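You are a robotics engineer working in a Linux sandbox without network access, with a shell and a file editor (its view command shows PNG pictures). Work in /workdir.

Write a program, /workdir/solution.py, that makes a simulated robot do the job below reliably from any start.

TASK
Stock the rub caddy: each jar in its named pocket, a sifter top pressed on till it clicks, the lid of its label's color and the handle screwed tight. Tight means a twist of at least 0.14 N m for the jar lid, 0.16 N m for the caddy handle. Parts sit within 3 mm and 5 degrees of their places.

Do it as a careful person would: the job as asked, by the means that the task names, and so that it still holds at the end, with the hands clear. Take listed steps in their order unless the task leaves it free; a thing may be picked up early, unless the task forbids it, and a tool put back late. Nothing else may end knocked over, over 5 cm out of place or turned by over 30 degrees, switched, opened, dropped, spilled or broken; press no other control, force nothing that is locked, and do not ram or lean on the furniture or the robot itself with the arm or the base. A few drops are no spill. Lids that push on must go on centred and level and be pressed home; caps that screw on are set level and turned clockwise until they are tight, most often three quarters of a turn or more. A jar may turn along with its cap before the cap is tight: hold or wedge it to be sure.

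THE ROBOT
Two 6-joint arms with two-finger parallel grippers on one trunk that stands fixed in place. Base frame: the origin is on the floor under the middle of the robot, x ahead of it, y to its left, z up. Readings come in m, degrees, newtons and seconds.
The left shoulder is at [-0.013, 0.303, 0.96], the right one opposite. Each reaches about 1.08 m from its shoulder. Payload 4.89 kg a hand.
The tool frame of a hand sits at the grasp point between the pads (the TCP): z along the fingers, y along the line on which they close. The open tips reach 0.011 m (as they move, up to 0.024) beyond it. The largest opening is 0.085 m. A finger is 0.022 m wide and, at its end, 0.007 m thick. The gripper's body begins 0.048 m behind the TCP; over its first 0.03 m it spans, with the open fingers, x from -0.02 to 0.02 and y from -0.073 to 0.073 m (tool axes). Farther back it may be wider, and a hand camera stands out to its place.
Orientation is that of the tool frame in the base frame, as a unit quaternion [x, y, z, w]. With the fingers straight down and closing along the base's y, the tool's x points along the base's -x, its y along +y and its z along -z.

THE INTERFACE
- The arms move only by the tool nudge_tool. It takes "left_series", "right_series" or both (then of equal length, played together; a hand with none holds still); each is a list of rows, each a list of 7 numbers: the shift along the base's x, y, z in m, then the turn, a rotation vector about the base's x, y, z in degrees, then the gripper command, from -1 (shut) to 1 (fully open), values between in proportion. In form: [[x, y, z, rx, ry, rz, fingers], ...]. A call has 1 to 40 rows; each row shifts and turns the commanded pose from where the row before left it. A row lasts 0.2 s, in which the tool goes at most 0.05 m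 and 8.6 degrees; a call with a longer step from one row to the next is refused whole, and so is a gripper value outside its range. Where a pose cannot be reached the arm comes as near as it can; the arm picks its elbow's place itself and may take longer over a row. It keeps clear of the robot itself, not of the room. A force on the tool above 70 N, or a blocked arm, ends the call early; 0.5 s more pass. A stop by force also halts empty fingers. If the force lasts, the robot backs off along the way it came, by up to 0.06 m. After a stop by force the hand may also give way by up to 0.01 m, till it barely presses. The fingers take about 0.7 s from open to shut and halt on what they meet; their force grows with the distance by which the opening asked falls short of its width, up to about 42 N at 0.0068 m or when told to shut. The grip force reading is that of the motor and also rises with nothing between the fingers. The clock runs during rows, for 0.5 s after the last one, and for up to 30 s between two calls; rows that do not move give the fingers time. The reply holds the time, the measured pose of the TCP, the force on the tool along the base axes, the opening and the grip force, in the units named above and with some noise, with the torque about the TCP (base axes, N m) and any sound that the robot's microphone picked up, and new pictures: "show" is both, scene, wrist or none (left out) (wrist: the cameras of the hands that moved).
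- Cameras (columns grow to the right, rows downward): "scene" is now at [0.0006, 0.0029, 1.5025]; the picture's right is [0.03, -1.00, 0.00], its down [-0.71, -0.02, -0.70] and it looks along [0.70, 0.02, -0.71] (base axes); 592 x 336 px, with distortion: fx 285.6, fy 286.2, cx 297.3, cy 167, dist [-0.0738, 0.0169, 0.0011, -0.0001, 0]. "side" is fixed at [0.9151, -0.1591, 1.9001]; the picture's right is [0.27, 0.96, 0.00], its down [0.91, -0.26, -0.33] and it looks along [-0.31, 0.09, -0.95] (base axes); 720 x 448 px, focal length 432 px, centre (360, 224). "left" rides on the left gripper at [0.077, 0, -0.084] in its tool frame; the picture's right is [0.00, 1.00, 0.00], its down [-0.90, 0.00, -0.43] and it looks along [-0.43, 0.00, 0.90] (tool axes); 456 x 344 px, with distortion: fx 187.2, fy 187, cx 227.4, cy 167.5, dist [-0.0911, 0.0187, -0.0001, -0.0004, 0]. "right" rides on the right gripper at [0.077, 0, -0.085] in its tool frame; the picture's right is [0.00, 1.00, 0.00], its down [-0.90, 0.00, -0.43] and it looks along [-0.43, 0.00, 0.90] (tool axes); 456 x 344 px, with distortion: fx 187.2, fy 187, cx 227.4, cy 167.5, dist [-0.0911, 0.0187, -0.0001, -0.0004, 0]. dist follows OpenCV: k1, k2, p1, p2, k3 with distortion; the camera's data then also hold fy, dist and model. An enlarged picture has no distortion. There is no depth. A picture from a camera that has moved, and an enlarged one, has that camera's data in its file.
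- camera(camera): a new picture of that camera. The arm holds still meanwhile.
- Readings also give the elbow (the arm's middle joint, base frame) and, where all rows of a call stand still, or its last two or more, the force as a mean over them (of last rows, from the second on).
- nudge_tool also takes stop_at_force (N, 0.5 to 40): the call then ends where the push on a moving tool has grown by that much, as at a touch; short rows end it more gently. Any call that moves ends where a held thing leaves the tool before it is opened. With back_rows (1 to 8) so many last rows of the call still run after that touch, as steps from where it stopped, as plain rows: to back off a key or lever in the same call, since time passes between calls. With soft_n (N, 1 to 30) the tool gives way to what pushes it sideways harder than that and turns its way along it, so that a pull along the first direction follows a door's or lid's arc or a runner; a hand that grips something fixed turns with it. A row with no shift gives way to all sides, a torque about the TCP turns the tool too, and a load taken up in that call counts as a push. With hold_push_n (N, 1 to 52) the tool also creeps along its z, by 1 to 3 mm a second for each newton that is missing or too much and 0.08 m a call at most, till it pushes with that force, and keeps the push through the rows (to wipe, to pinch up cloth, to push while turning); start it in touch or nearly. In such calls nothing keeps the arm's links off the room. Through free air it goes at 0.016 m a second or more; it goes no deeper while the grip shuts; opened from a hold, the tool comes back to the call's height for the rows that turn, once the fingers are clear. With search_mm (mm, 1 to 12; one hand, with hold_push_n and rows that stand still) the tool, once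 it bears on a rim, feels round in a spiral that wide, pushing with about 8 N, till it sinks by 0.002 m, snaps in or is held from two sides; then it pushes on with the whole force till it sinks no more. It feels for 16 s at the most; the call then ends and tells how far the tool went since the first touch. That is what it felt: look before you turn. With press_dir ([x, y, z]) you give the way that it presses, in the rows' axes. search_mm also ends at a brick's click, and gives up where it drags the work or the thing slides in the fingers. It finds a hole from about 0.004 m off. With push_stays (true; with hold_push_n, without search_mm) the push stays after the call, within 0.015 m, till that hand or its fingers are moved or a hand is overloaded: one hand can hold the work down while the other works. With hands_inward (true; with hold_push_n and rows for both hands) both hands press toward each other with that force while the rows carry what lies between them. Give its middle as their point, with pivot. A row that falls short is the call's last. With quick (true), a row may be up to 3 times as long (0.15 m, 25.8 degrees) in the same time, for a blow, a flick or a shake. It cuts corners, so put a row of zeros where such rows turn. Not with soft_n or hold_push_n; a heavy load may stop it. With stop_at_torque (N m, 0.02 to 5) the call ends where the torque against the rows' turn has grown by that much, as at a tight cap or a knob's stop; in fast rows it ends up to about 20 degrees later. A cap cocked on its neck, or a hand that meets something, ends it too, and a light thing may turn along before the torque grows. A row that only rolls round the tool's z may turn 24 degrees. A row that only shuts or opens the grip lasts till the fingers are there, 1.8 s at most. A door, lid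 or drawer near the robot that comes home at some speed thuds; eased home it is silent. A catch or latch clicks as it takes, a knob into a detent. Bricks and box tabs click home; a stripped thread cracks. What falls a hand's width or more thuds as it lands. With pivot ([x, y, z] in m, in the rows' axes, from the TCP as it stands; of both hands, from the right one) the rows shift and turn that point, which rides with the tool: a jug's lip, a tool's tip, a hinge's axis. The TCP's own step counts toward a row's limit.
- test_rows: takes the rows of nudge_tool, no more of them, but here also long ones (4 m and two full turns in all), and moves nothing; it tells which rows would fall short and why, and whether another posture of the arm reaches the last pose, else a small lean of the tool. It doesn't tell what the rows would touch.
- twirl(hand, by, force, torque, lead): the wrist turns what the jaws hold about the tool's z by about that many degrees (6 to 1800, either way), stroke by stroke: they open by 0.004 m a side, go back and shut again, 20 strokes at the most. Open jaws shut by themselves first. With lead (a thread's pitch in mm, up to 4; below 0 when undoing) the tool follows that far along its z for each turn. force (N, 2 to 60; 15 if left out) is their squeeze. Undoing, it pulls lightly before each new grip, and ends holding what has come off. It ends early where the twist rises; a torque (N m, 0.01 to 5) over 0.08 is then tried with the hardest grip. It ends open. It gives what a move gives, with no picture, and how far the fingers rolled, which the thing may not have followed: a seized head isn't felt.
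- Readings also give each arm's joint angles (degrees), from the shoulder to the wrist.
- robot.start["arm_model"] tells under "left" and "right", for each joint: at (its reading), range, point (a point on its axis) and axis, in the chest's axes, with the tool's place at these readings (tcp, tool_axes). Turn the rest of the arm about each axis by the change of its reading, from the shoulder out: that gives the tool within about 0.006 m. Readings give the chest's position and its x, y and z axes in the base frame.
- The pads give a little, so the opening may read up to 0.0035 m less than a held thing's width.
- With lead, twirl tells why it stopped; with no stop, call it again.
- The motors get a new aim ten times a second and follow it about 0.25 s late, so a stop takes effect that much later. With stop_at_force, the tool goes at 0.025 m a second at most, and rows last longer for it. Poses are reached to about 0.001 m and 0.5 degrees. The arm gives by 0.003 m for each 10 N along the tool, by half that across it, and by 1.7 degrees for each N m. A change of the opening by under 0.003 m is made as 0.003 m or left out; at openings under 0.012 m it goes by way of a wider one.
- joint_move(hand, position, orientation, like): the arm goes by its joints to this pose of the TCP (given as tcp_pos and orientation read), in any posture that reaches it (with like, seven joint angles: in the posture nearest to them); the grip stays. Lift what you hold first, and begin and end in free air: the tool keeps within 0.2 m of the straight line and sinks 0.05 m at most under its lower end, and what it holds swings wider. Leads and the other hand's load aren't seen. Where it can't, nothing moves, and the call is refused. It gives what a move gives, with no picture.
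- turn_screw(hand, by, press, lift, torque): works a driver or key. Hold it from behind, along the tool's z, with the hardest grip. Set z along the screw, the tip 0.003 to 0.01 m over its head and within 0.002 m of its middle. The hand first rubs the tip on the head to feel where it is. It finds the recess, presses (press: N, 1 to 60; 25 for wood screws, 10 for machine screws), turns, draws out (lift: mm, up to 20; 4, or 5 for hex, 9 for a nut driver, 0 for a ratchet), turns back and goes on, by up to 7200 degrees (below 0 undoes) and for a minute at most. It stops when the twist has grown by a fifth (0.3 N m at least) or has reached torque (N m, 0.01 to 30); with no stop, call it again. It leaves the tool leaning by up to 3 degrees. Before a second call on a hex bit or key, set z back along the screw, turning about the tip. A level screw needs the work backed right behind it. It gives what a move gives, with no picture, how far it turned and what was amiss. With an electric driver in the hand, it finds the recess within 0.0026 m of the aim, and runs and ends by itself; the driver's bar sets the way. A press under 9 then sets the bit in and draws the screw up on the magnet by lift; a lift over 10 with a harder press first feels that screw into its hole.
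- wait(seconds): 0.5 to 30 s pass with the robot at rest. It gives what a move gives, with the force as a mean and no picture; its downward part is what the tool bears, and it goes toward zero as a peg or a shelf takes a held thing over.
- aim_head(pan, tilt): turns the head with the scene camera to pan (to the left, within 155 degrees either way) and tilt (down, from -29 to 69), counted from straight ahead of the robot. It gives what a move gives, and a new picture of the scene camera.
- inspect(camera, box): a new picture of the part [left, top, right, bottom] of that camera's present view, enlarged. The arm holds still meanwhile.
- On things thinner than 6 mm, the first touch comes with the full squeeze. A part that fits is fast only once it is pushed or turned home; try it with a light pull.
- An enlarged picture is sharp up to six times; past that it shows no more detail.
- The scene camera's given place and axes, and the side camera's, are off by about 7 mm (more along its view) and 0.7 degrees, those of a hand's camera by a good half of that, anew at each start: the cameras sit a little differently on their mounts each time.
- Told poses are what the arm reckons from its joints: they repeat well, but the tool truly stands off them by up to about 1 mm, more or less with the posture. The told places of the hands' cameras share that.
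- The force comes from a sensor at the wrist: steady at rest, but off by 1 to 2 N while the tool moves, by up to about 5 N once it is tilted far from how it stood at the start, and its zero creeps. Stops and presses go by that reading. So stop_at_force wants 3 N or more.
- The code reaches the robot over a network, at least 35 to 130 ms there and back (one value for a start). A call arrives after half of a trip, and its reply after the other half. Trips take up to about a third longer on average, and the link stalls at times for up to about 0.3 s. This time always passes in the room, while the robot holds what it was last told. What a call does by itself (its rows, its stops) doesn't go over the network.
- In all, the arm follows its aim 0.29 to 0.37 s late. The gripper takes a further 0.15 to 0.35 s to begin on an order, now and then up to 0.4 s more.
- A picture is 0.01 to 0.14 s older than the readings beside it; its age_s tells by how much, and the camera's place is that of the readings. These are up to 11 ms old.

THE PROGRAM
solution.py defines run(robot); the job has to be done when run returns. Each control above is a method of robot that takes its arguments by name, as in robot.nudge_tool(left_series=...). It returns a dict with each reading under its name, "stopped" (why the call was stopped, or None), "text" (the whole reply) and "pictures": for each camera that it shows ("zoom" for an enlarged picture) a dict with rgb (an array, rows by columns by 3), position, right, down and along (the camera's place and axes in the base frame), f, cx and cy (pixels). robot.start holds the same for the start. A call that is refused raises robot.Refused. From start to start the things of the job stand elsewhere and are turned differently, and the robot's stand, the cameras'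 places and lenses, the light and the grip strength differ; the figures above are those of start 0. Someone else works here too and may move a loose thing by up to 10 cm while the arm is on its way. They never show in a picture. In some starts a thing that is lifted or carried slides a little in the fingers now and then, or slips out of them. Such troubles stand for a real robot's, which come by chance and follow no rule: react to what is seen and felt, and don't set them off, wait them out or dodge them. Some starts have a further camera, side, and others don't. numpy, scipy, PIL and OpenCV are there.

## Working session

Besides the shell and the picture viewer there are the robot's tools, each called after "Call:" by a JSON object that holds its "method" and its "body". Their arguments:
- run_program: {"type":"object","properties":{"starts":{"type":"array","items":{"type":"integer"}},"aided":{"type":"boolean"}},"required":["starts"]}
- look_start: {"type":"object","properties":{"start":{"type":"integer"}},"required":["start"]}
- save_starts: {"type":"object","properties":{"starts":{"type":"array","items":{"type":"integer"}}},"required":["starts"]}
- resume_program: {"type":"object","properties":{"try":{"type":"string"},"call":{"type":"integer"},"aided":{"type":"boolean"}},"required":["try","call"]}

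Start 0 reads:
t: 0.0
left_tcp_pos: [0.3836, 0.0597, 1.26]
left_orientation: [0.0, 1.0, -0.001, -0.001]
left_ft_force: [0.0, 0.0, 0.0]
left_wrist_torque: [0.0, 0.0, 0.0]
left_width: 0.0852
left_gripper_force: 0.0
left_joint angles: [32.0, -1.2, 0.0, 73.8, 72.6, 89.9, 31.9]
left_elbow: [0.049, 0.4191, 1.385]
right_tcp_pos: [0.4771, -0.2939, 1.2418]
right_orientation: [-0.001, 1.0, -0.001, 0.001]
right_ft_force: [0.0, 0.0, 0.0]
right_wrist_torque: [0.0, 0.0, 0.0]
right_width: 0.0852
right_gripper_force: 0.3
right_joint angles: [-1.0, -8.6, 0.0, 83.3, 74.8, 90.1, -1.1]
right_elbow: [-0.0038, -0.412, 1.3799]
chest position: [-0.0, 0.0001, 0.9601]
chest axes: [[1.0, 0.0, 0.0], [0.0, 1.0, 0.0], [0.0, 0.0, 1.0]]
head pan, tilt: [1.9, 45.5]
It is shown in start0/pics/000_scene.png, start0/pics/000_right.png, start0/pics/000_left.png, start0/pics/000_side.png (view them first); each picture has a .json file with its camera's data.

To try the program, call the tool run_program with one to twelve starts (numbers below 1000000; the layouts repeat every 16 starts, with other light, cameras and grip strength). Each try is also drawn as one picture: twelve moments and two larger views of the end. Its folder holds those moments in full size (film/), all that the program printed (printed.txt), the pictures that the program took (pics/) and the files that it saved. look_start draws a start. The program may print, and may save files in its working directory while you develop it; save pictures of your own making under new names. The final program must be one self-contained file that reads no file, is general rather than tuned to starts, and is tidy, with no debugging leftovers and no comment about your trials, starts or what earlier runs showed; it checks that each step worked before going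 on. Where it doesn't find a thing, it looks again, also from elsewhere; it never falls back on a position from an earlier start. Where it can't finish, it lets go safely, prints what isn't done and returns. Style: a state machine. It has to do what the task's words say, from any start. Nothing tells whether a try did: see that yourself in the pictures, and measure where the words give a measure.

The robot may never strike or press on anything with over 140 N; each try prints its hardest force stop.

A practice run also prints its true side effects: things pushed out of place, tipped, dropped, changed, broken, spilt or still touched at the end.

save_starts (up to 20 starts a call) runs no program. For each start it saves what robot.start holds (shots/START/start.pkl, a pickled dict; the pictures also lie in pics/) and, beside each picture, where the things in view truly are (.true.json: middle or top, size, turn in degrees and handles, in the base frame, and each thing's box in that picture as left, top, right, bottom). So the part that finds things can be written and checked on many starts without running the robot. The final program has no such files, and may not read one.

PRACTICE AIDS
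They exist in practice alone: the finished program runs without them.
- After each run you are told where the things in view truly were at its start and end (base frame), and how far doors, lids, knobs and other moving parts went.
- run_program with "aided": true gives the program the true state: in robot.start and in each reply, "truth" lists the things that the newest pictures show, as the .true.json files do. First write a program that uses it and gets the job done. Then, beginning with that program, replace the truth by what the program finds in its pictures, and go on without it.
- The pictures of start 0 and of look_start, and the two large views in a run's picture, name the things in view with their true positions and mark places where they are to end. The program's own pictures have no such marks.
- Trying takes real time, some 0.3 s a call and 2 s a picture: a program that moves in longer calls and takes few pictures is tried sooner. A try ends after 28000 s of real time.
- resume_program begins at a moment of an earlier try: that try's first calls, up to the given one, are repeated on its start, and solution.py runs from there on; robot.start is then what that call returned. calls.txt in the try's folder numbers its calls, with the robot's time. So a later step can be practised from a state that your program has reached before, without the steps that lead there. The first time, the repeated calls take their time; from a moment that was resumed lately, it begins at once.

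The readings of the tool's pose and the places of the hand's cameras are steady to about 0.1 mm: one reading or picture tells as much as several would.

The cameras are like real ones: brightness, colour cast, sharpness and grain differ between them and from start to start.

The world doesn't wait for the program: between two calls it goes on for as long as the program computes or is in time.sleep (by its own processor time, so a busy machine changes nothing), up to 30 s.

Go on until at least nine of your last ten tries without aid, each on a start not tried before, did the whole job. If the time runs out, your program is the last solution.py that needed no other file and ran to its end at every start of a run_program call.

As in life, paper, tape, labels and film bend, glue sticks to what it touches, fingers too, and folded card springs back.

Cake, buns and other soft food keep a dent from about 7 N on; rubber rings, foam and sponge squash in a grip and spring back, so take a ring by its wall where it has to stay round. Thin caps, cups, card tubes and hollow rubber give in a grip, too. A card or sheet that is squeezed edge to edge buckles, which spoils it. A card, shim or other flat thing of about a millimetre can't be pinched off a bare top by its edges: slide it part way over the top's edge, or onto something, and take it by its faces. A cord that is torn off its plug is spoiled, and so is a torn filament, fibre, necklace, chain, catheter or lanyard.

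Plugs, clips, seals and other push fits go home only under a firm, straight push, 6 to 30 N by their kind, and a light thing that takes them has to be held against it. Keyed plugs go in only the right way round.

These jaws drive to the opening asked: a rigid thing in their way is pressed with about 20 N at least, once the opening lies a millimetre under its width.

```bash
cd /workdir; ls -laR . | head -50; cat start0/pics/*.json; nproc; free -g; python3 -c "import cv2, scipy, numpy; print(cv2.__version__, scipy.__version__, numpy.__version__)"; pip list 2>/dev/null
```

```text
.:
total 16
drwxr-xr-x  4 agent agent 4096 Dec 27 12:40 .
drwxr-xr-x 22 root  root  4096 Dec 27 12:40 ..
drwxr-xr-x  2 agent agent 4096 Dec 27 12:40 pics
drwxr-xr-x  3 agent agent 4096 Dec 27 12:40 start0

./pics:
total 8
drwxr-xr-x 2 agent agent 4096 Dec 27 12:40 .
drwxr-xr-x 4 agent agent 4096 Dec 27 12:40 ..

./start0:
total 12
drwxr-xr-x 3 agent agent 4096 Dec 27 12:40 .
drwxr-xr-x 4 agent agent 4096 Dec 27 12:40 ..
drwxr-xr-x 2 agent agent 4096 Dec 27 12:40 pics

./start0/pics:
total 1196
drwxr-xr-x 2 agent agent   4096 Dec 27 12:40 .
drwxr-xr-x 3 agent agent   4096 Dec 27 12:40 ..
-rw-r--r-- 1 agent agent    277 Jan  1  1970 000_left.json
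-rw-r--r-- 1 agent agent 226841 Jan  1  1970 000_left.png
-rw-r--r-- 1 agent agent    276 Jan  1  1970 000_right.json
-rw-r--r-- 1 agent agent 216687 Jan  1  1970 000_right.png
-rw-r--r-- 1 agent agent    277 Jan  1  1970 000_scene.json
-rw-r--r-- 1 agent agent 272915 Jan  1  1970 000_scene.png
-rw-r--r-- 1 agent agent    196 Jan  1  1970 000_side.json
-rw-r--r-- 1 agent agent 479046 Jan  1  1970 000_side.png
{"position": [0.3068, 0.0591, 1.3455], "right": [-0.0008, 1.0, -0.0016], "down": [0.9031, 0.0014, 0.4295], "along": [0.4295, -0.0011, -0.9031], "f": 187.2, "cx": 227.4, "cy": 167.5, "fy": 187.0, "dist": [-0.0911, 0.0187, -0.0001, -0.0004, 0], "model": "radial", "age_s": 0.025}{"position": [0.4006, -0.2938, 1.3262], "right": [-0.0019, 1.0, -0.0014], "down": [0.9019, 0.0022, 0.432], "along": [0.432, -0.0005, -0.9019], "f": 187.2, "cx": 227.4, "cy": 167.5, "fy": 187.0, "dist": [-0.0911, 0.0187, -0.0001, -0.0004, 0], "model": "radial", "age_s": 0.048}{"position": [0.0006, 0.0029, 1.5025], "right": [0.0338, -0.9994, 0.0], "down": [-0.7131, -0.0241, -0.7006], "along": [0.7002, 0.0237, -0.7135], "f": 285.6, "cx": 297.3, "cy": 167.0, "fy": 286.2, "dist": [-0.0738, 0.0169, 0.0011, -0.0001, 0], "model": "radial", "age_s": 0.033}{"position": [0.9151, -0.1591, 1.9001], "right": [0.274, 0.9617, 0.0], "down": [0.9093, -0.259, -0.3258], "along": [-0.3133, 0.0893, -0.9454], "f": 431.6, "cx": 360.0, "cy": 224.0, "age_s": 0.033}2
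               total        used        free      shared  buff/cache   available
Mem:               3           0           3           0           0           3
Swap:              0           0           0
4.12.0 1.16.1 2.3.5
```

View /workdir/start0/pics/000_scene.png

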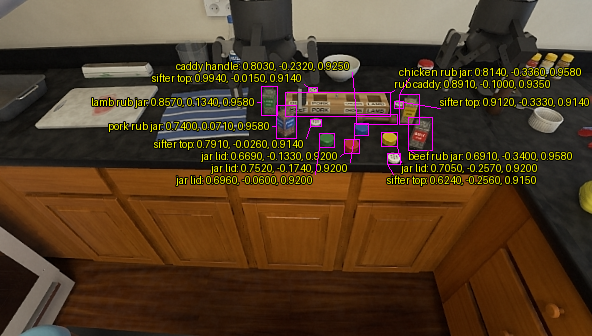

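View /workdir/start0/pics/000_right.png

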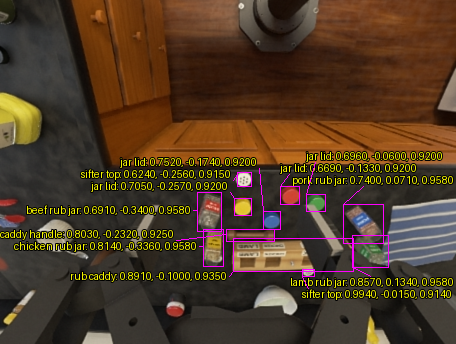

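View /workdir/start0/pics/000_left.png

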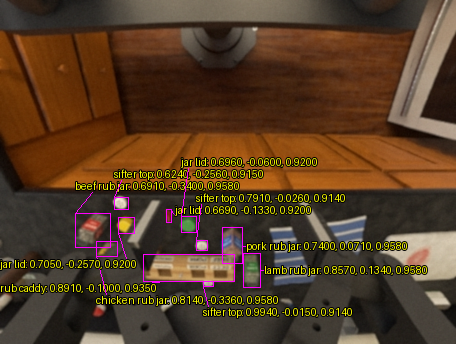

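View /workdir/start0/pics/000_side.png

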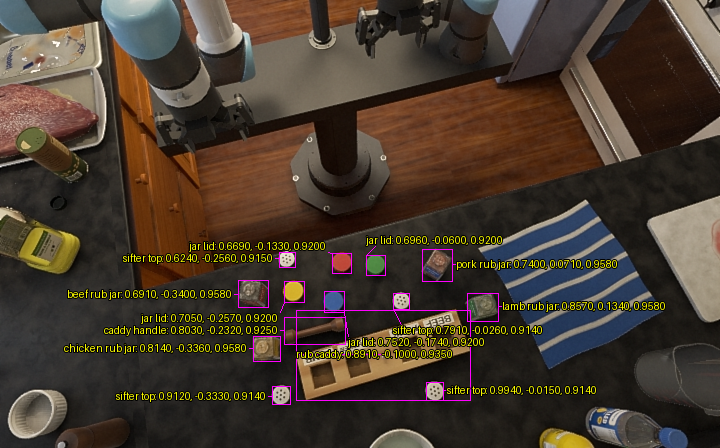

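Call:
{"method": "save_starts", "body": {"starts": [0,1,2,3,4,5,6,7,8,9,10,11,12,13,14,15]}}

```text
shots/0: start.pkl, pics/000_scene.true.json, pics/000_right.true.json, pics/000_left.true.json, pics/000_side.true.json
shots/1: start.pkl, pics/000_scene.true.json, pics/000_right.true.json, pics/000_left.true.json, pics/000_side.true.json
shots/2: start.pkl, pics/000_scene.true.json, pics/000_right.true.json, pics/000_left.true.json, pics/000_side.true.json
shots/3: start.pkl, pics/000_scene.true.json, pics/000_right.true.json, pics/000_left.true.json, pics/000_side.true.json
shots/4: start.pkl, pics/000_scene.true.json, pics/000_right.true.json, pics/000_left.true.json, pics/000_side.true.json
shots/5: start.pkl, pics/000_scene.true.json, pics/000_right.true.json, pics/000_left.true.json, pics/000_side.true.json
shots/6: start.pkl, pics/000_scene.true.json, pics/000_right.true.json, pics/000_left.true.json, pics/000_side.true.json
shots/7: start.pkl, pics/000_scene.true.json, pics/000_right.true.json, pics/000_left.true.json, pics/000_side.true.json
shots/8: start.pkl, pics/000_scene.true.json, pics/000_right.true.json, pics/000_left.true.json, pics/000_side.true.json
shots/9: start.pkl, pics/000_scene.true.json, pics/000_right.true.json, pics/000_left.true.json, pics/000_side.true.json
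shots/10: start.pkl, pics/000_scene.true.json, pics/000_right.true.json, pics/000_left.true.json, pics/000_side.true.json
shots/11: start.pkl, pics/000_scene.true.json, pics/000_right.true.json, pics/000_left.true.json, pics/000_side.true.json
shots/12: start.pkl, pics/000_scene.true.json, pics/000_right.true.json, pics/000_left.true.json, pics/000_side.true.json
shots/13: start.pkl, pics/000_scene.true.json, pics/000_right.true.json, pics/000_left.true.json, pics/000_side.true.json
shots/14: start.pkl, pics/000_scene.true.json, pics/000_right.true.json, pics/000_left.true.json, pics/000_side.true.json
shots/15: start.pkl, pics/000_scene.true.json, pics/000_right.true.json, pics/000_left.true.json, pics/000_side.true.json
```

Call:
{"method": "look_start", "body": {"start": 1}}

```text
t: 0.0
left_tcp_pos: [0.32, 0.4602, 1.2002]
left_orientation: [0.0, 1.0, 0.0, 0.0]
left_ft_force: [0.0, 0.0, 0.0]
left_wrist_torque: [0.0, 0.0, 0.0]
left_width: 0.0853
left_gripper_force: 0.1
left_joint angles: [-39.5, -34.8, 0.0, 105.0, 70.2, 90.0, -39.5]
left_elbow: [-0.1231, 0.2601, 1.309]
right_tcp_pos: [0.3834, 0.0586, 1.1986]
right_orientation: [0.0, 1.0, 0.0, 0.0]
right_ft_force: [0.0, 0.0, 0.0]
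right_wrist_torque: [0.0, 0.0, 0.0]
right_width: 0.0853
right_gripper_force: 0.1
right_joint angles: [42.5, 10.1, 0.0, 70.8, 80.9, 90.0, 42.6]
right_elbow: [0.11, -0.3638, 1.378]
chest position: [-0.0002, -0.0001, 0.9599]
chest axes: [[1.0, -0.0002, 0.0], [0.0002, 1.0, 0.0], [0.0, 0.0, 1.0]]
head pan, tilt: [38.5, 41.7]
pictures: runs/002_start1/pics/000_scene.png, runs/002_start1/pics/000_right.png, runs/002_start1/pics/000_left.png, runs/002_start1/pics/000_side.png
```

```bash
cd /workdir; ls shots/0 shots/0/pics; cat shots/0/pics/000_side.true.json | python3 -m json.tool --compact | head -c 7000; echo; python3 -c "
import pickle
s=pickle.load(open('shots/0/start.pkl','rb'))
for k,v in s.items():
    if k=='pictures':
        for c,p in v.items(): print(c,{a:(b if a!='rgb' else b.shape) for a,b in p.items()})
    else: print(k,repr(v))
"
```

```text
shots/0:
pics
start.pkl

shots/0/pics:
000_left.json
000_left.png
000_left.true.json
000_right.json
000_right.png
000_right.true.json
000_scene.json
000_scene.png
000_scene.true.json
000_side.json
000_side.png
000_side.true.json
{"time_s":0.0,"things":[{"name":"rub caddy","centre":[0.891,-0.1,0.935],"size":[0.36,0.09,0.05],"yaw":-90.0,"tilt":0,"foot_top_z":[0.91,0.96],"box":[296,310,470,400]},{"name":"beef rub jar","centre":[0.691,-0.34,0.958],"size":[0.044,0.044,0.097],"yaw":68.0,"tilt":0,"foot_top_z":[0.91,1.007],"box":[238,280,268,307]},{"name":"pork rub jar","centre":[0.74,0.071,0.958],"size":[0.044,0.044,0.097],"yaw":132.0,"tilt":0,"foot_top_z":[0.91,1.007],"box":[422,249,452,281]},{"name":"chicken rub jar","centre":[0.814,-0.336,0.958],"size":[0.044,0.044,0.097],"yaw":-101.0,"tilt":0,"foot_top_z":[0.91,1.007],"box":[253,336,280,361]},{"name":"lamb rub jar","centre":[0.857,0.134,0.958],"size":[0.044,0.044,0.097],"yaw":-3.0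,"tilt":0,"foot_top_z":[0.91,1.007],"box":[467,293,498,321]},{"name":"sifter top","centre":[0.994,-0.015,0.914],"size":[0.036,0.036,0.009],"yaw":171.0,"tilt":0,"foot_top_z":[0.91,0.919],"box":[426,382,443,400]},{"name":"jar lid","centre":[0.669,-0.133,0.92],"size":[0.044,0.044,0.02],"yaw":100.0,"tilt":0,"foot_top_z":[0.91,0.93],"box":[332,253,351,273]},{"name":"sifter top","centre":[0.791,-0.026,0.914],"size":[0.036,0.036,0.009],"yaw":-120.0,"tilt":0,"foot_top_z":[0.91,0.919],"box":[393,293,409,309]},{"name":"jar lid","centre":[0.752,-0.174,0.92],"size":[0.044,0.044,0.02],"yaw":-14.0,"tilt":0,"foot_top_z":[0.91,0.93],"box":[324,291,344,312]},{"name":"sifter top","centre":[0.912,-0.333,0.914],"size":[0.036,0.036,0.009],"yaw":-77.0,"tilt":0,"foot_top_z":[0.91,0.919],"box":[272,386,290,404]},{"name":"jar lid","centre":[0.705,-0.257,0.92],"size":[0.044,0.044,0.02],"yaw":-147.0,"tilt":0,"foot_top_z":[0.91,0.93],"box":[284,281,304,302]},{"name":"sifter top","centre":[0.624,-0.256,0.915],"size":[0.036,0.036,0.009],"yaw":-4.0,"tilt":0,"foot_top_z":[0.91,0.919],"box":[279,252,295,267]},{"name":"jar lid","centre":[0.696,-0.06,0.92],"size":[0.044,0.044,0.02],"yaw":-70.0,"tilt":0,"foot_top_z":[0.91,0.93],"box":[366,255,385,275]},{"name":"caddy handle","centre":[0.803,-0.232,0.925],"size":[0.03,0.03,0.133],"yaw":88.0,"tilt":90,"foot_top_z":[0.91,0.94],"box":[284,317,345,344]}]}

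stopped None
text 't: 0.0\nleft_tcp_pos: [0.3836, 0.0597, 1.26]\nleft_orientation: [0.0, 1.0, -0.001, -0.001]\nleft_ft_force: [0.0, 0.0, 0.0]\nleft_wrist_torque: [0.0, 0.0, 0.0]\nleft_width: 0.0852\nleft_gripper_force: 0.0\nleft_joint angles: [32.0, -1.2, 0.0, 73.8, 72.6, 89.9, 31.9]\nleft_elbow: [0.049, 0.4191, 1.385]\nright_tcp_pos: [0.4771, -0.2939, 1.2418]\nright_orientation: [-0.001, 1.0, -0.001, 0.001]\nright_ft_force: [0.0, 0.0, 0.0]\nright_wrist_torque: [0.0, 0.0, 0.0]\nright_width: 0.0852\nright_gripper_force: 0.3\nright_joint angles: [-1.0, -8.6, 0.0, 83.3, 74.8, 90.1, -1.1]\nright_elbow: [-0.0038, -0.412, 1.3799]\nchest position: [-0.0, 0.0001, 0.9601]\nchest axes: [[1.0, 0.0, 0.0], [0.0, 1.0, 0.0], [0.0, 0.0, 1.0]]\nhead pan, tilt: [1.9, 45.5]'
t 0.0
left_tcp_pos [0.3836, 0.0597, 1.26]
left_orientation [0.0, 1.0, -0.001, -0.001]
left_ft_force [0.0, 0.0, 0.0]
left_wrist_torque [0.0, 0.0, 0.0]
left_width 0.0852
left_gripper_force 0.0
left_joint angles [32.0, -1.2, 0.0, 73.8, 72.6, 89.9, 31.9]
left_elbow [0.049, 0.4191, 1.385]
right_tcp_pos [0.4771, -0.2939, 1.2418]
right_orientation [-0.001, 1.0, -0.001, 0.001]
right_ft_force [0.0, 0.0, 0.0]
right_wrist_torque [0.0, 0.0, 0.0]
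right_width 0.0852
right_gripper_force 0.3
right_joint angles [-1.0, -8.6, 0.0, 83.3, 74.8, 90.1, -1.1]
right_elbow [-0.0038, -0.412, 1.3799]
chest position [-0.0, 0.0001, 0.9601]
chest axes [[1.0, 0.0, 0.0], [0.0, 1.0, 0.0], [0.0, 0.0, 1.0]]
head pan, tilt [1.9, 45.5]
scene {'position': array([6.0000e-04, 2.9000e-03, 1.5025e+00]), 'right': array([ 0.0338, -0.9994,  0.    ]), 'down': array([-0.7131, -0.0241, -0.7006]), 'along': array([ 0.7002,  0.0237, -0.7135]), 'f': 285.6, 'cx': 297.3, 'cy': 167.0, 'fy': 286.2, 'dist': array([-0.0738,  0.0169,  0.0011, -0.0001,  0.    ]), 'model': 'radial', 'age_s': 0.033, 'rgb': (336, 592, 3)}
right {'position': array([ 0.4006, -0.2938,  1.3262]), 'right': array([-0.0019,  1.    , -0.0014]), 'down': array([0.9019, 0.0022, 0.432 ]), 'along': array([ 4.320e-01, -5.000e-04, -9.019e-01]), 'f': 187.2, 'cx': 227.4, 'cy': 167.5, 'fy': 187.0, 'dist': array([-0.0911,  0.0187, -0.0001, -0.0004,  0.    ]), 'model': 'radial', 'age_s': 0.048, 'rgb': (344, 456, 3)}
left {'position': array([0.3068, 0.0591, 1.3455]), 'right': array([-8.0e-04,  1.0e+00, -1.6e-03]), 'down': array([0.9031, 0.0014, 0.4295]), 'along': array([ 0.4295, -0.0011, -0.9031]), 'f': 187.2, 'cx': 227.4, 'cy': 167.5, 'fy': 187.0, 'dist': array([-0.0911,  0.0187, -0.0001, -0.0004,  0.    ]), 'model': 'radial', 'age_s': 0.025, 'rgb': (344, 456, 3)}
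side {'position': array([ 0.9151, -0.1591,  1.9001]), 'right': array([0.274 , 0.9617, 0.    ]), 'down': array([ 0.9093, -0.259 , -0.3258]), 'along': array([-0.3133,  0.0893, -0.9454]), 'f': 431.6, 'cx': 360.0, 'cy': 224.0, 'age_s': 0.033, 'rgb': (448, 720, 3)}
arm_model {'left': {'at': [31.96, -1.16, 0.0, 73.78, 72.61, 89.91, 31.95], 'range': [[-170.0, 170.0], [-95.0, 112.0], [0.0, 0.0], [2.0, 164.0], [-66.0, 273.0], [-170.0, 170.0], [-175.0, 175.0]], 'point': [[0.06, 0.42, 0.0], [-0.013, 0.3029, 0.0], [-0.013, 0.3029, 0.0], [0.049, 0.4186, 0.4249], [0.3664, 0.2206, 0.542], [0.2992, 0.1128, 0.542], [0.3839, 0.0598, 0.442]], 'axis': [[0.0, 0.0, -1.0], [0.5293, 0.8484, 0.0], [0.0, 0.0, 0.0], [0.5293, 0.8484, 0.0], [-0.5293, -0.8484, 0.0], [0.8484, -0.5293, -0.0002], [0.001, 0.0013, 1.0]], 'slides': [False, False, False, False, False, False, False], 'tcp': [0.3838, 0.0596, 0.3], 'tool_axes': [[-1.0, 0.0002, 0.001], [0.0002, 1.0, -0.0013], [-0.001, -0.0013, -1.0]]}, 'right': {'at': [-1.04, -8.63, 0.0, 83.34, 74.79, 90.06, -1.1], 'range': [[-170.0, 170.0], [-95.0, 112.0], [0.0, 0.0], [2.0, 164.0], [-66.0, 273.0], [-170.0, 170.0], [-175.0, 175.0]], 'point': [[0.06, -0.42, 0.0], [0.0625, -0.282, 0.0], [0.0625, -0.282, 0.0], [-0.0037, -0.4118, 0.4202], [0.3744, -0.4187, 0.5236], [0.3767, -0.2917, 0.5236], [0.4768, -0.2937, 0.4238]], 'axis': [[0.0, 0.0, 1.0], [0.0182, 0.9998, 0.0], [0.0, 0.0, 0.0], [0.0182, 0.9998, 0.0], [-0.0182, -0.9998, 0.0], [-0.9998, 0.0182, -0.0016], [0.0016, -0.0011, -1.0]], 'slides': [False, False, False, False, False, False, False], 'tcp': [0.4771, -0.2938, 0.2817], 'tool_axes': [[-1.0, -0.001, -0.0016], [-0.001, 1.0, -0.0011], [0.0016, -0.0011, -1.0]]}}
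```

```bash
cd /workdir; mkdir -p dev view; cat > dev/lst.py <<'E'
import json,glob,pickle,sys
for s in map(int,sys.argv[1:]):
    T={}
    for f in glob.glob(f'shots/{s}/pics/*.true.json'):
        for t in json.load(open(f))['things']:
            T[(t['name'],tuple(t['centre']))]=t
    st=pickle.load(open(f'shots/{s}/start.pkl','rb'))
    print('==',s,st['left_tcp_pos'],st['right_tcp_pos'],st['head pan, tilt'],list(st['pictures']))
    for k in sorted(T):
        t=T[k]; print('  ',t['name'],t['centre'],t['size'],t['yaw'],t['tilt'],t['foot_top_z'],{a:b for a,b in t.items() if a not in('name','centre','size','yaw','tilt','foot_top_z','box')} or '')
E
python3 dev/lst.py 1 2 3 4 5; python3 dev/lst.py $(seq 0 15) | grep -E "==|caddy"
python3 -c "
import cv2,numpy as np
for nm in ['scene','side']:
  for k in range(2):
    ims=[cv2.imread(f'shots/{s}/pics/000_{nm}.png') for s in range(8*k,8*k+8)]
    if nm=='side': ims=[cv2.resize(i,(592,368)) for i in ims]
    cv2.imwrite(f'view/{nm}{k}.png',np.vstack([np.hstack(ims[i:i+2]) for i in range(0,8,2)]))
"
```

```text
== 1 [0.32, 0.4602, 1.2002] [0.3834, 0.0586, 1.1986] [38.5, 41.7] ['scene', 'right', 'left', 'side']
   beef rub jar [0.532, 0.368, 0.958] [0.044, 0.044, 0.097] -104.0 0 [0.91, 1.007] 
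   caddy handle [0.418, 0.391, 0.92] [0.03, 0.03, 0.133] -32.0 84 [0.895, 0.944] 
   chicken rub jar [0.737, 0.209, 0.958] [0.044, 0.044, 0.097] 0.0 0 [0.91, 1.007] 
   jar lid [0.311, 0.525, 0.92] [0.044, 0.044, 0.02] 35.0 0 [0.91, 0.93] 
   jar lid [0.393, 0.555, 0.92] [0.044, 0.044, 0.02] 86.0 0 [0.91, 0.93] 
   jar lid [0.573, 0.439, 0.92] [0.044, 0.044, 0.02] 0.0 0 [0.91, 0.93] 
   jar lid [0.726, 0.597, 0.92] [0.044, 0.044, 0.02] -139.0 0 [0.91, 0.93] 
   lamb rub jar [0.219, 0.675, 0.958] [0.044, 0.044, 0.097] -95.0 0 [0.91, 1.007] 
   pork rub jar [0.378, 0.71, 0.958] [0.044, 0.044, 0.097] 42.0 0 [0.91, 1.007] 
   rub caddy [0.585, 0.588, 0.935] [0.36, 0.09, 0.05] -45.0 0 [0.91, 0.96] 
   sifter top [0.411, 0.634, 0.914] [0.036, 0.036, 0.009] -32.0 0 [0.91, 0.919] 
   sifter top [0.476, 0.534, 0.914] [0.036, 0.036, 0.009] 104.0 0 [0.91, 0.919] 
   sifter top [0.714, 0.323, 0.914] [0.036, 0.036, 0.009] -148.0 0 [0.91, 0.919] 
   sifter top [0.751, 0.436, 0.914] [0.036, 0.036, 0.009] -109.0 0 [0.91, 0.919] 
== 2 [0.4478, 0.1561, 1.2315] [0.547, -0.3636, 1.1857] [-5.5, 38.7] ['scene', 'right', 'left', 'side']
   beef rub jar [0.727, -0.184, 0.958] [0.044, 0.044, 0.097] -34.0 0 [0.91, 1.007] 
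   caddy handle [0.773, 0.109, 0.925] [0.03, 0.03, 0.133] 86.0 90 [0.91, 0.94] 
   chicken rub jar [0.662, -0.262, 0.958] [0.044, 0.044, 0.097] -118.0 0 [0.91, 1.007] 
== 0 [0.3836, 0.0597, 1.26] [0.4771, -0.2939, 1.2418] [1.9, 45.5] ['scene', 'right', 'left', 'side']
   caddy handle [0.803, -0.232, 0.925] [0.03, 0.03, 0.133] 88.0 90 [0.91, 0.94] 
   rub caddy [0.891, -0.1, 0.935] [0.36, 0.09, 0.05] -90.0 0 [0.91, 0.96] 
== 1 [0.32, 0.4602, 1.2002] [0.3834, 0.0586, 1.1986] [38.5, 41.7] ['scene', 'right', 'left', 'side']
   caddy handle [0.418, 0.391, 0.92] [0.03, 0.03, 0.133] -32.0 84 [0.895, 0.944] 
   rub caddy [0.585, 0.588, 0.935] [0.36, 0.09, 0.05] -45.0 0 [0.91, 0.96] 
== 2 [0.4478, 0.1561, 1.2315] [0.547, -0.3636, 1.1857] [-5.5, 38.7] ['scene', 'right', 'left', 'side']
   caddy handle [0.773, 0.109, 0.925] [0.03, 0.03, 0.133] 86.0 90 [0.91, 0.94] Traceback (most recent call last):
  File "/workdir/dev/lst.py", line 10, in <module>
    t=T[k]; print('  ',t['name'],t['centre'],t['size'],t['yaw'],t['tilt'],t['foot_top_z'],{a:b for a,b in t.items() if a not in('name','centre','size','yaw','tilt','foot_top_z','box')} or '')
                                             ~^^^^^^^^
KeyError: 'size'
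Traceback (most recent call last):
  File "/workdir/dev/lst.py", line 10, in <module>
    t=T[k]; print('  ',t['name'],t['centre'],t['size'],t['yaw'],t['tilt'],t['foot_top_z'],{a:b for a,b in t.items() if a not in('name','centre','size','yaw','tilt','foot_top_z','box')} or '')
                                             ~^^^^^^^^
KeyError: 'size'
```

View /workdir/view/scene0.png

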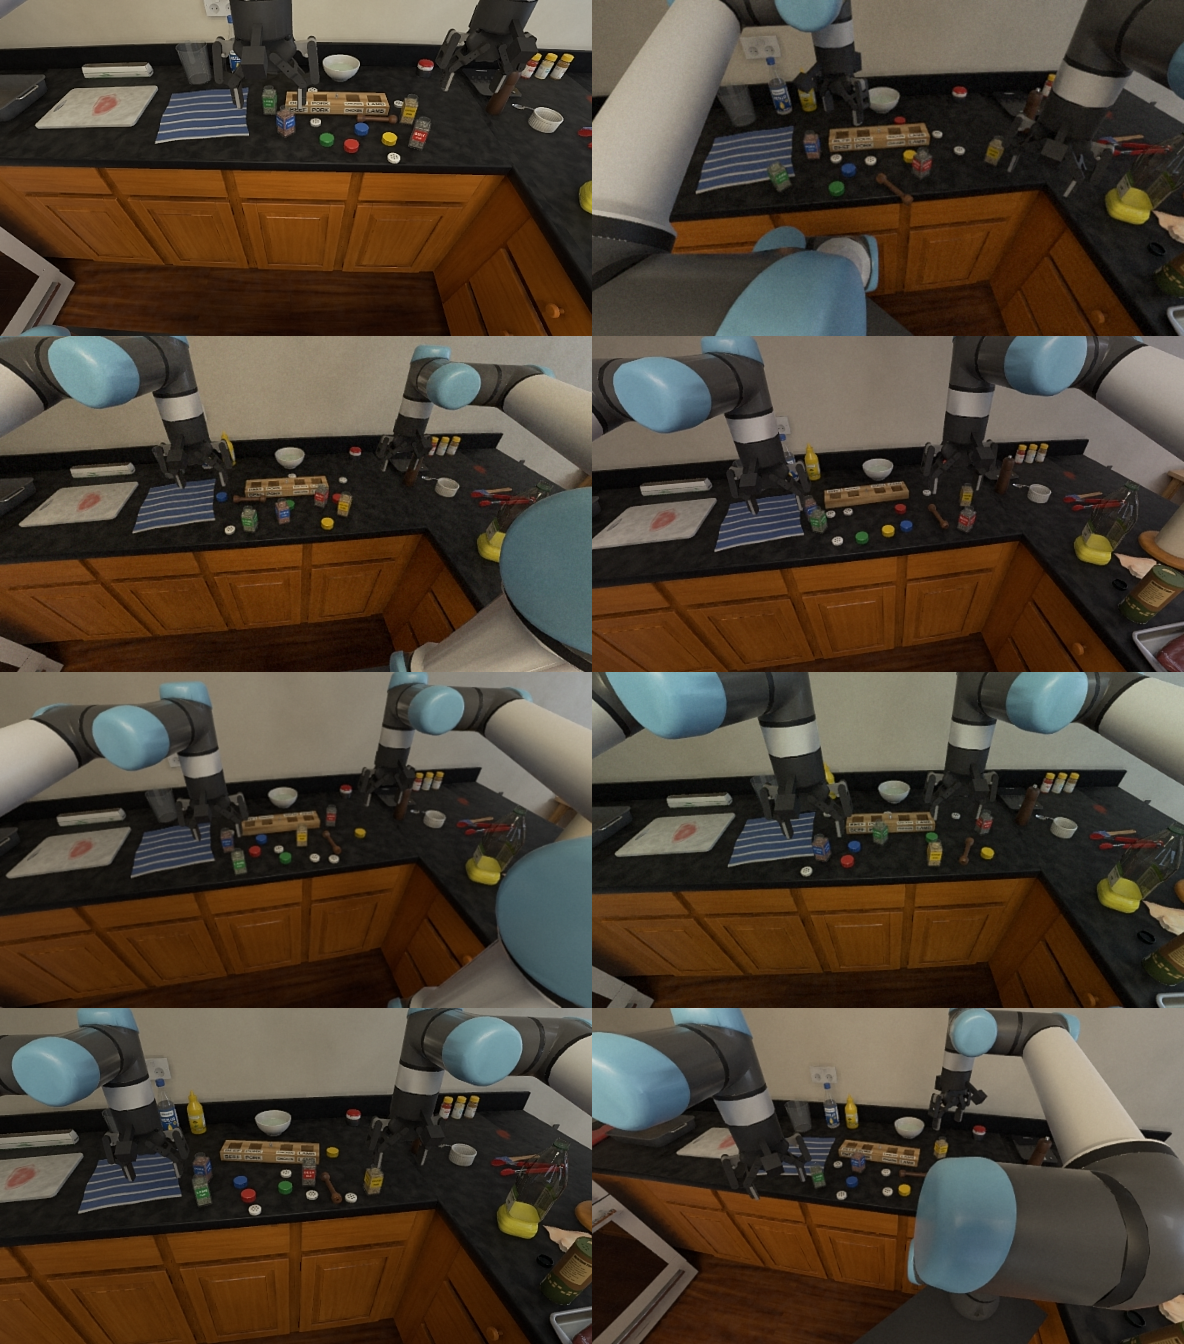

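View /workdir/view/scene1.png

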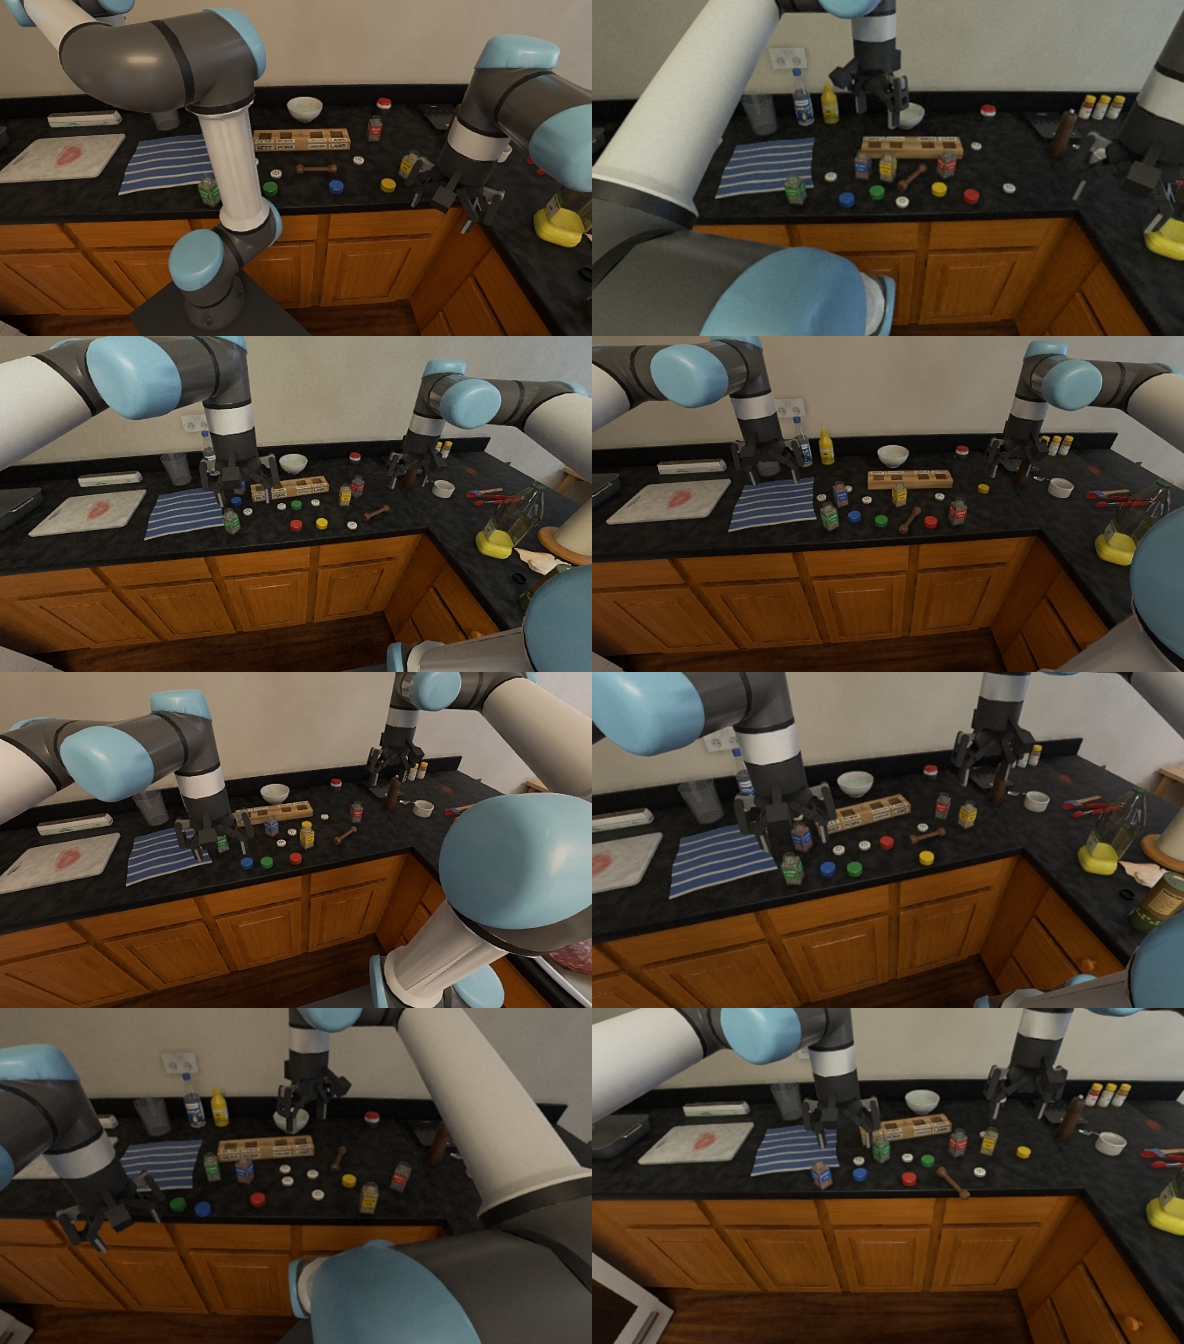

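```bash
cd /workdir; cat > dev/lst.py <<'E'
import json,glob,pickle,sys
for s in map(int,sys.argv[1:]):
    T={}
    for f in glob.glob(f'shots/{s}/pics/*.true.json'):
        for t in json.load(open(f))['things']:
            T[(t['name'],tuple(t.get('centre',t.get('top',()))))]=t
    st=pickle.load(open(f'shots/{s}/start.pkl','rb'))
    print('==',s,st['left_tcp_pos'],st['right_tcp_pos'],st['head pan, tilt'],list(st['pictures']), [round(p['f']) for p in st['pictures'].values()])
    for k in sorted(T):
        t=T[k]; print('  ',*[v for a,v in t.items() if a!='box'], '' if 'size' in t else list(t))
E
python3 dev/lst.py 2 ; python3 dev/lst.py $(seq 0 15) | grep -E "==|caddy|name"
```

```text
== 2 [0.4478, 0.1561, 1.2315] [0.547, -0.3636, 1.1857] [-5.5, 38.7] ['scene', 'right', 'left', 'side'] [228, 187, 187, 464]
   beef rub jar [0.727, -0.184, 0.958] [0.044, 0.044, 0.097] -34.0 0 [0.91, 1.007] 
   caddy handle [0.773, 0.109, 0.925] [0.03, 0.03, 0.133] 86.0 90 [0.91, 0.94] 
   chicken rub jar [0.662, -0.262, 0.958] [0.044, 0.044, 0.097] -118.0 0 [0.91, 1.007] 
   head of the pepper mill [0.84, -0.63, 1.053] [[0.84, -0.63, 1.051]] turns [0.0, 0.0, -1.0] [0.84, -0.63, 1.029] 0.0 [0.0, 3600.0] ['name', 'centre', 'handles', 'moves', 'axis', 'pivot', 'now', 'shut_open']
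   jar lid [0.601, -0.185, 0.92] [0.044, 0.044, 0.02] -87.0 0 [0.91, 0.93] 
   jar lid [0.723, -0.05, 0.92] [0.044, 0.044, 0.02] -13.0 0 [0.91, 0.93] 
   jar lid [0.744, -0.259, 0.92] [0.044, 0.044, 0.02] 162.0 0 [0.91, 0.93] 
   jar lid [0.807, 0.233, 0.92] [0.044, 0.044, 0.02] 31.0 0 [0.91, 0.93] 
   lamb rub jar [0.614, 0.097, 0.958] [0.044, 0.044, 0.097] 164.0 0 [0.91, 1.007] 
   pork rub jar [0.644, -0.023, 0.958] [0.044, 0.044, 0.097] -166.0 0 [0.91, 1.007] 
   rub caddy [0.841, -0.05, 0.935] [0.36, 0.09, 0.05] -90.0 0 [0.91, 0.96] 
   sifter top [0.608, 0.174, 0.914] [0.036, 0.036, 0.009] -23.0 0 [0.91, 0.919] 
   sifter top [0.688, 0.119, 0.914] [0.036, 0.036, 0.009] -106.0 0 [0.91, 0.919] 
   sifter top [0.889, -0.32, 0.914] [0.036, 0.036, 0.009] 132.0 0 [0.91, 0.919] 
   sifter top [0.946, -0.081, 0.914] [0.036, 0.036, 0.009] 83.0 0 [0.91, 0.919] 
== 0 [0.3836, 0.0597, 1.26] [0.4771, -0.2939, 1.2418] [1.9, 45.5] ['scene', 'right', 'left', 'side'] [286, 187, 187, 432]
   caddy handle [0.803, -0.232, 0.925] [0.03, 0.03, 0.133] 88.0 90 [0.91, 0.94] 
   rub caddy [0.891, -0.1, 0.935] [0.36, 0.09, 0.05] -90.0 0 [0.91, 0.96] 
== 1 [0.32, 0.4602, 1.2002] [0.3834, 0.0586, 1.1986] [38.5, 41.7] ['scene', 'right', 'left', 'side'] [263, 187, 187, 490]
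   caddy handle [0.418, 0.391, 0.92] [0.03, 0.03, 0.133] -32.0 84 [0.895, 0.944] 
   rub caddy [0.585, 0.588, 0.935] [0.36, 0.09, 0.05] -45.0 0 [0.91, 0.96] 
== 2 [0.4478, 0.1561, 1.2315] [0.547, -0.3636, 1.1857] [-5.5, 38.7] ['scene', 'right', 'left', 'side'] [228, 187, 187, 464]
   caddy handle [0.773, 0.109, 0.925] [0.03, 0.03, 0.133] 86.0 90 [0.91, 0.94] 
   head of the pepper mill [0.84, -0.63, 1.053] [[0.84, -0.63, 1.051]] turns [0.0, 0.0, -1.0] [0.84, -0.63, 1.029] 0.0 [0.0, 3600.0] ['name', 'centre', 'handles', 'moves', 'axis', 'pivot', 'now', 'shut_open']
   rub caddy [0.841, -0.05, 0.935] [0.36, 0.09, 0.05] -90.0 0 [0.91, 0.96] 
== 3 [0.4501, 0.1508, 1.2257] [0.4221, -0.2161, 1.256] [-9.2, 34.6] ['scene', 'right', 'left', 'side'] [248, 187, 187, 411]
   caddy handle [0.733, -0.321, 0.925] [0.03, 0.03, 0.133] 8.0 90 [0.91, 0.94] 
   rub caddy [0.932, -0.058, 0.935] [0.36, 0.09, 0.05] 94.0 0 [0.91, 0.96] 
== 4 [0.4652, 0.0925, 1.2083] [0.5283, -0.3424, 1.2215] [-10.4, 36.8] ['scene', 'right', 'left', 'side'] [235, 187, 187, 545]
   caddy handle [0.738, -0.283, 0.925] [0.03, 0.03, 0.133] -173.0 90 [0.91, 0.94] 
   rub caddy [0.914, -0.088, 0.935] [0.36, 0.09, 0.05] 90.0 0 [0.91, 0.96] 
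== 5 [0.3703, 0.1174, 1.2452] [0.4431, -0.1699, 1.2251] [-2.5, 39.5] ['scene', 'right', 'left', 'side'] [242, 187, 187, 464]
   caddy handle [0.649, -0.319, 0.925] [0.03, 0.03, 0.133] -28.0 90 [0.91, 0.94] 
   rub caddy [0.841, -0.05, 0.935] [0.36, 0.09, 0.05] -90.0 0 [0.91, 0.96] 
== 6 [0.525, 0.198, 1.1745] [0.479, -0.2904, 1.1953] [-8.6, 36.4] ['scene', 'right', 'left', 'side'] [301, 187, 187, 455]
   caddy handle [0.744, -0.23, 0.925] [0.03, 0.03, 0.133] -174.0 90 [0.91, 0.94] 
   rub caddy [0.974, -0.056, 0.935] [0.36, 0.09, 0.05] -101.0 0 [0.91, 0.96] 
== 7 [0.3836, -0.0598, 1.2101] [0.3721, -0.536, 1.212] [-35.1, 39.6] ['scene', 'right', 'left', 'side'] [223, 187, 187, 615]
   caddy handle [0.488, -0.543, 0.925] [0.03, 0.03, 0.133] -132.0 90 [0.91, 0.94] 
   rub caddy [0.7, -0.508, 0.935] [0.36, 0.09, 0.05] -138.0 0 [0.91, 0.96] 
== 8 [0.2073, 0.9192, 1.1999] [0.3807, 0.0729, 1.1368] [41.9, 40.3] ['scene', 'right', 'left', 'side'] [271, 187, 187, 494]
   caddy handle [0.524, 0.466, 0.925] [0.03, 0.03, 0.133] -47.0 90 [0.91, 0.94] 
   dish cloth [0.233, 0.899, 0.911] [[0.201, 1.108, 0.911], [0.026, 0.861, 0.911], [0.27, 0.68, 0.911], [0.445, 0.927, 0.911]] 0.912 [[0.27, 0.68, 0.911], [0.445, 0.927, 0.911], [0.201, 1.108, 0.911], [0.026, 0.861, 0.911]] 1.0 ['name', 'centre', 'corners', 'top_z', 'own_corners', 'lies_open', 'box']
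   rub caddy [0.618, 0.615, 0.935] [0.36, 0.09, 0.05] -46.0 0 [0.91, 0.96] 
== 9 [0.3377, 0.4475, 1.2507] [0.3874, 0.0267, 1.2416] [44.4, 37.8] ['scene', 'right', 'left', 'side'] [291, 187, 187, 466]
   caddy handle [0.549, 0.51, 0.925] [0.03, 0.03, 0.133] -175.0 90 [0.91, 0.94] 
   rub caddy [0.673, 0.619, 0.935] [0.36, 0.09, 0.05] 133.0 0 [0.91, 0.96] 
== 10 [0.3849, 0.048, 1.2408] [0.4758, -0.3838, 1.1854] [-8.2, 37.8] ['scene', 'right', 'left', 'side'] [220, 187, 187, 451]
   caddy handle [0.648, -0.427, 0.925] [0.03, 0.03, 0.133] 112.0 90 [0.91, 0.94] 
   rub caddy [0.871, -0.09, 0.935] [0.36, 0.09, 0.05] -84.0 0 [0.91, 0.96] 
== 11 [0.5205, 0.2084, 1.2068] [0.5442, -0.3724, 1.1839] [-5.3, 37.3] ['scene', 'right', 'left', 'side'] [253, 187, 187, 516]
   caddy handle [0.671, -0.145, 0.925] [0.03, 0.03, 0.133] -34.0 90 [0.91, 0.94] 
   rub caddy [0.935, -0.184, 0.935] [0.36, 0.09, 0.05] 87.0 0 [0.91, 0.96] 
== 12 [0.386, 0.0433, 1.1947] [0.5238, -0.4351, 1.2426] [-15.2, 39.3] ['scene', 'right', 'left', 'side'] [227, 187, 187, 470]
   caddy handle [0.677, -0.411, 0.925] [0.03, 0.03, 0.133] 118.0 90 [0.91, 0.94] 
   rub caddy [0.921, -0.149, 0.935] [0.36, 0.09, 0.05] 89.0 0 [0.91, 0.96] 
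== 13 [0.3875, 0.0268, 1.2237] [0.4368, -0.3504, 1.2642] [-16.1, 38.7] ['scene', 'right', 'left', 'side'] [277, 187, 187, 434]
   caddy handle [0.68, -0.357, 0.925] [0.03, 0.03, 0.133] 97.0 90 [0.91, 0.94] 
   rub caddy [0.87, -0.172, 0.935] [0.36, 0.09, 0.05] -81.0 0 [0.91, 0.96] 
== 14 [0.3831, -0.0602, 1.1412] [0.3334, -0.4506, 1.2267] [-44.1, 39.6] ['scene', 'right', 'left', 'side'] [264, 187, 187, 471]
   caddy handle [0.431, -0.731, 0.925] [0.03, 0.03, 0.133] -64.0 90 [0.91, 0.94] 
   rub caddy [0.669, -0.582, 0.935] [0.36, 0.09, 0.05] -127.0 0 [0.91, 0.96] 
== 15 [0.4638, 0.0975, 1.192] [0.4997, -0.2543, 1.2357] [0.0, 41.3] ['scene', 'right', 'left', 'side'] [265, 187, 187, 436]
   caddy handle [0.62, -0.188, 0.919] [0.03, 0.03, 0.133] -81.0 96 [0.893, 0.944] 
   rub caddy [0.933, -0.048, 0.935] [0.36, 0.09, 0.05] -76.0 0 [0.91, 0.96] 
```

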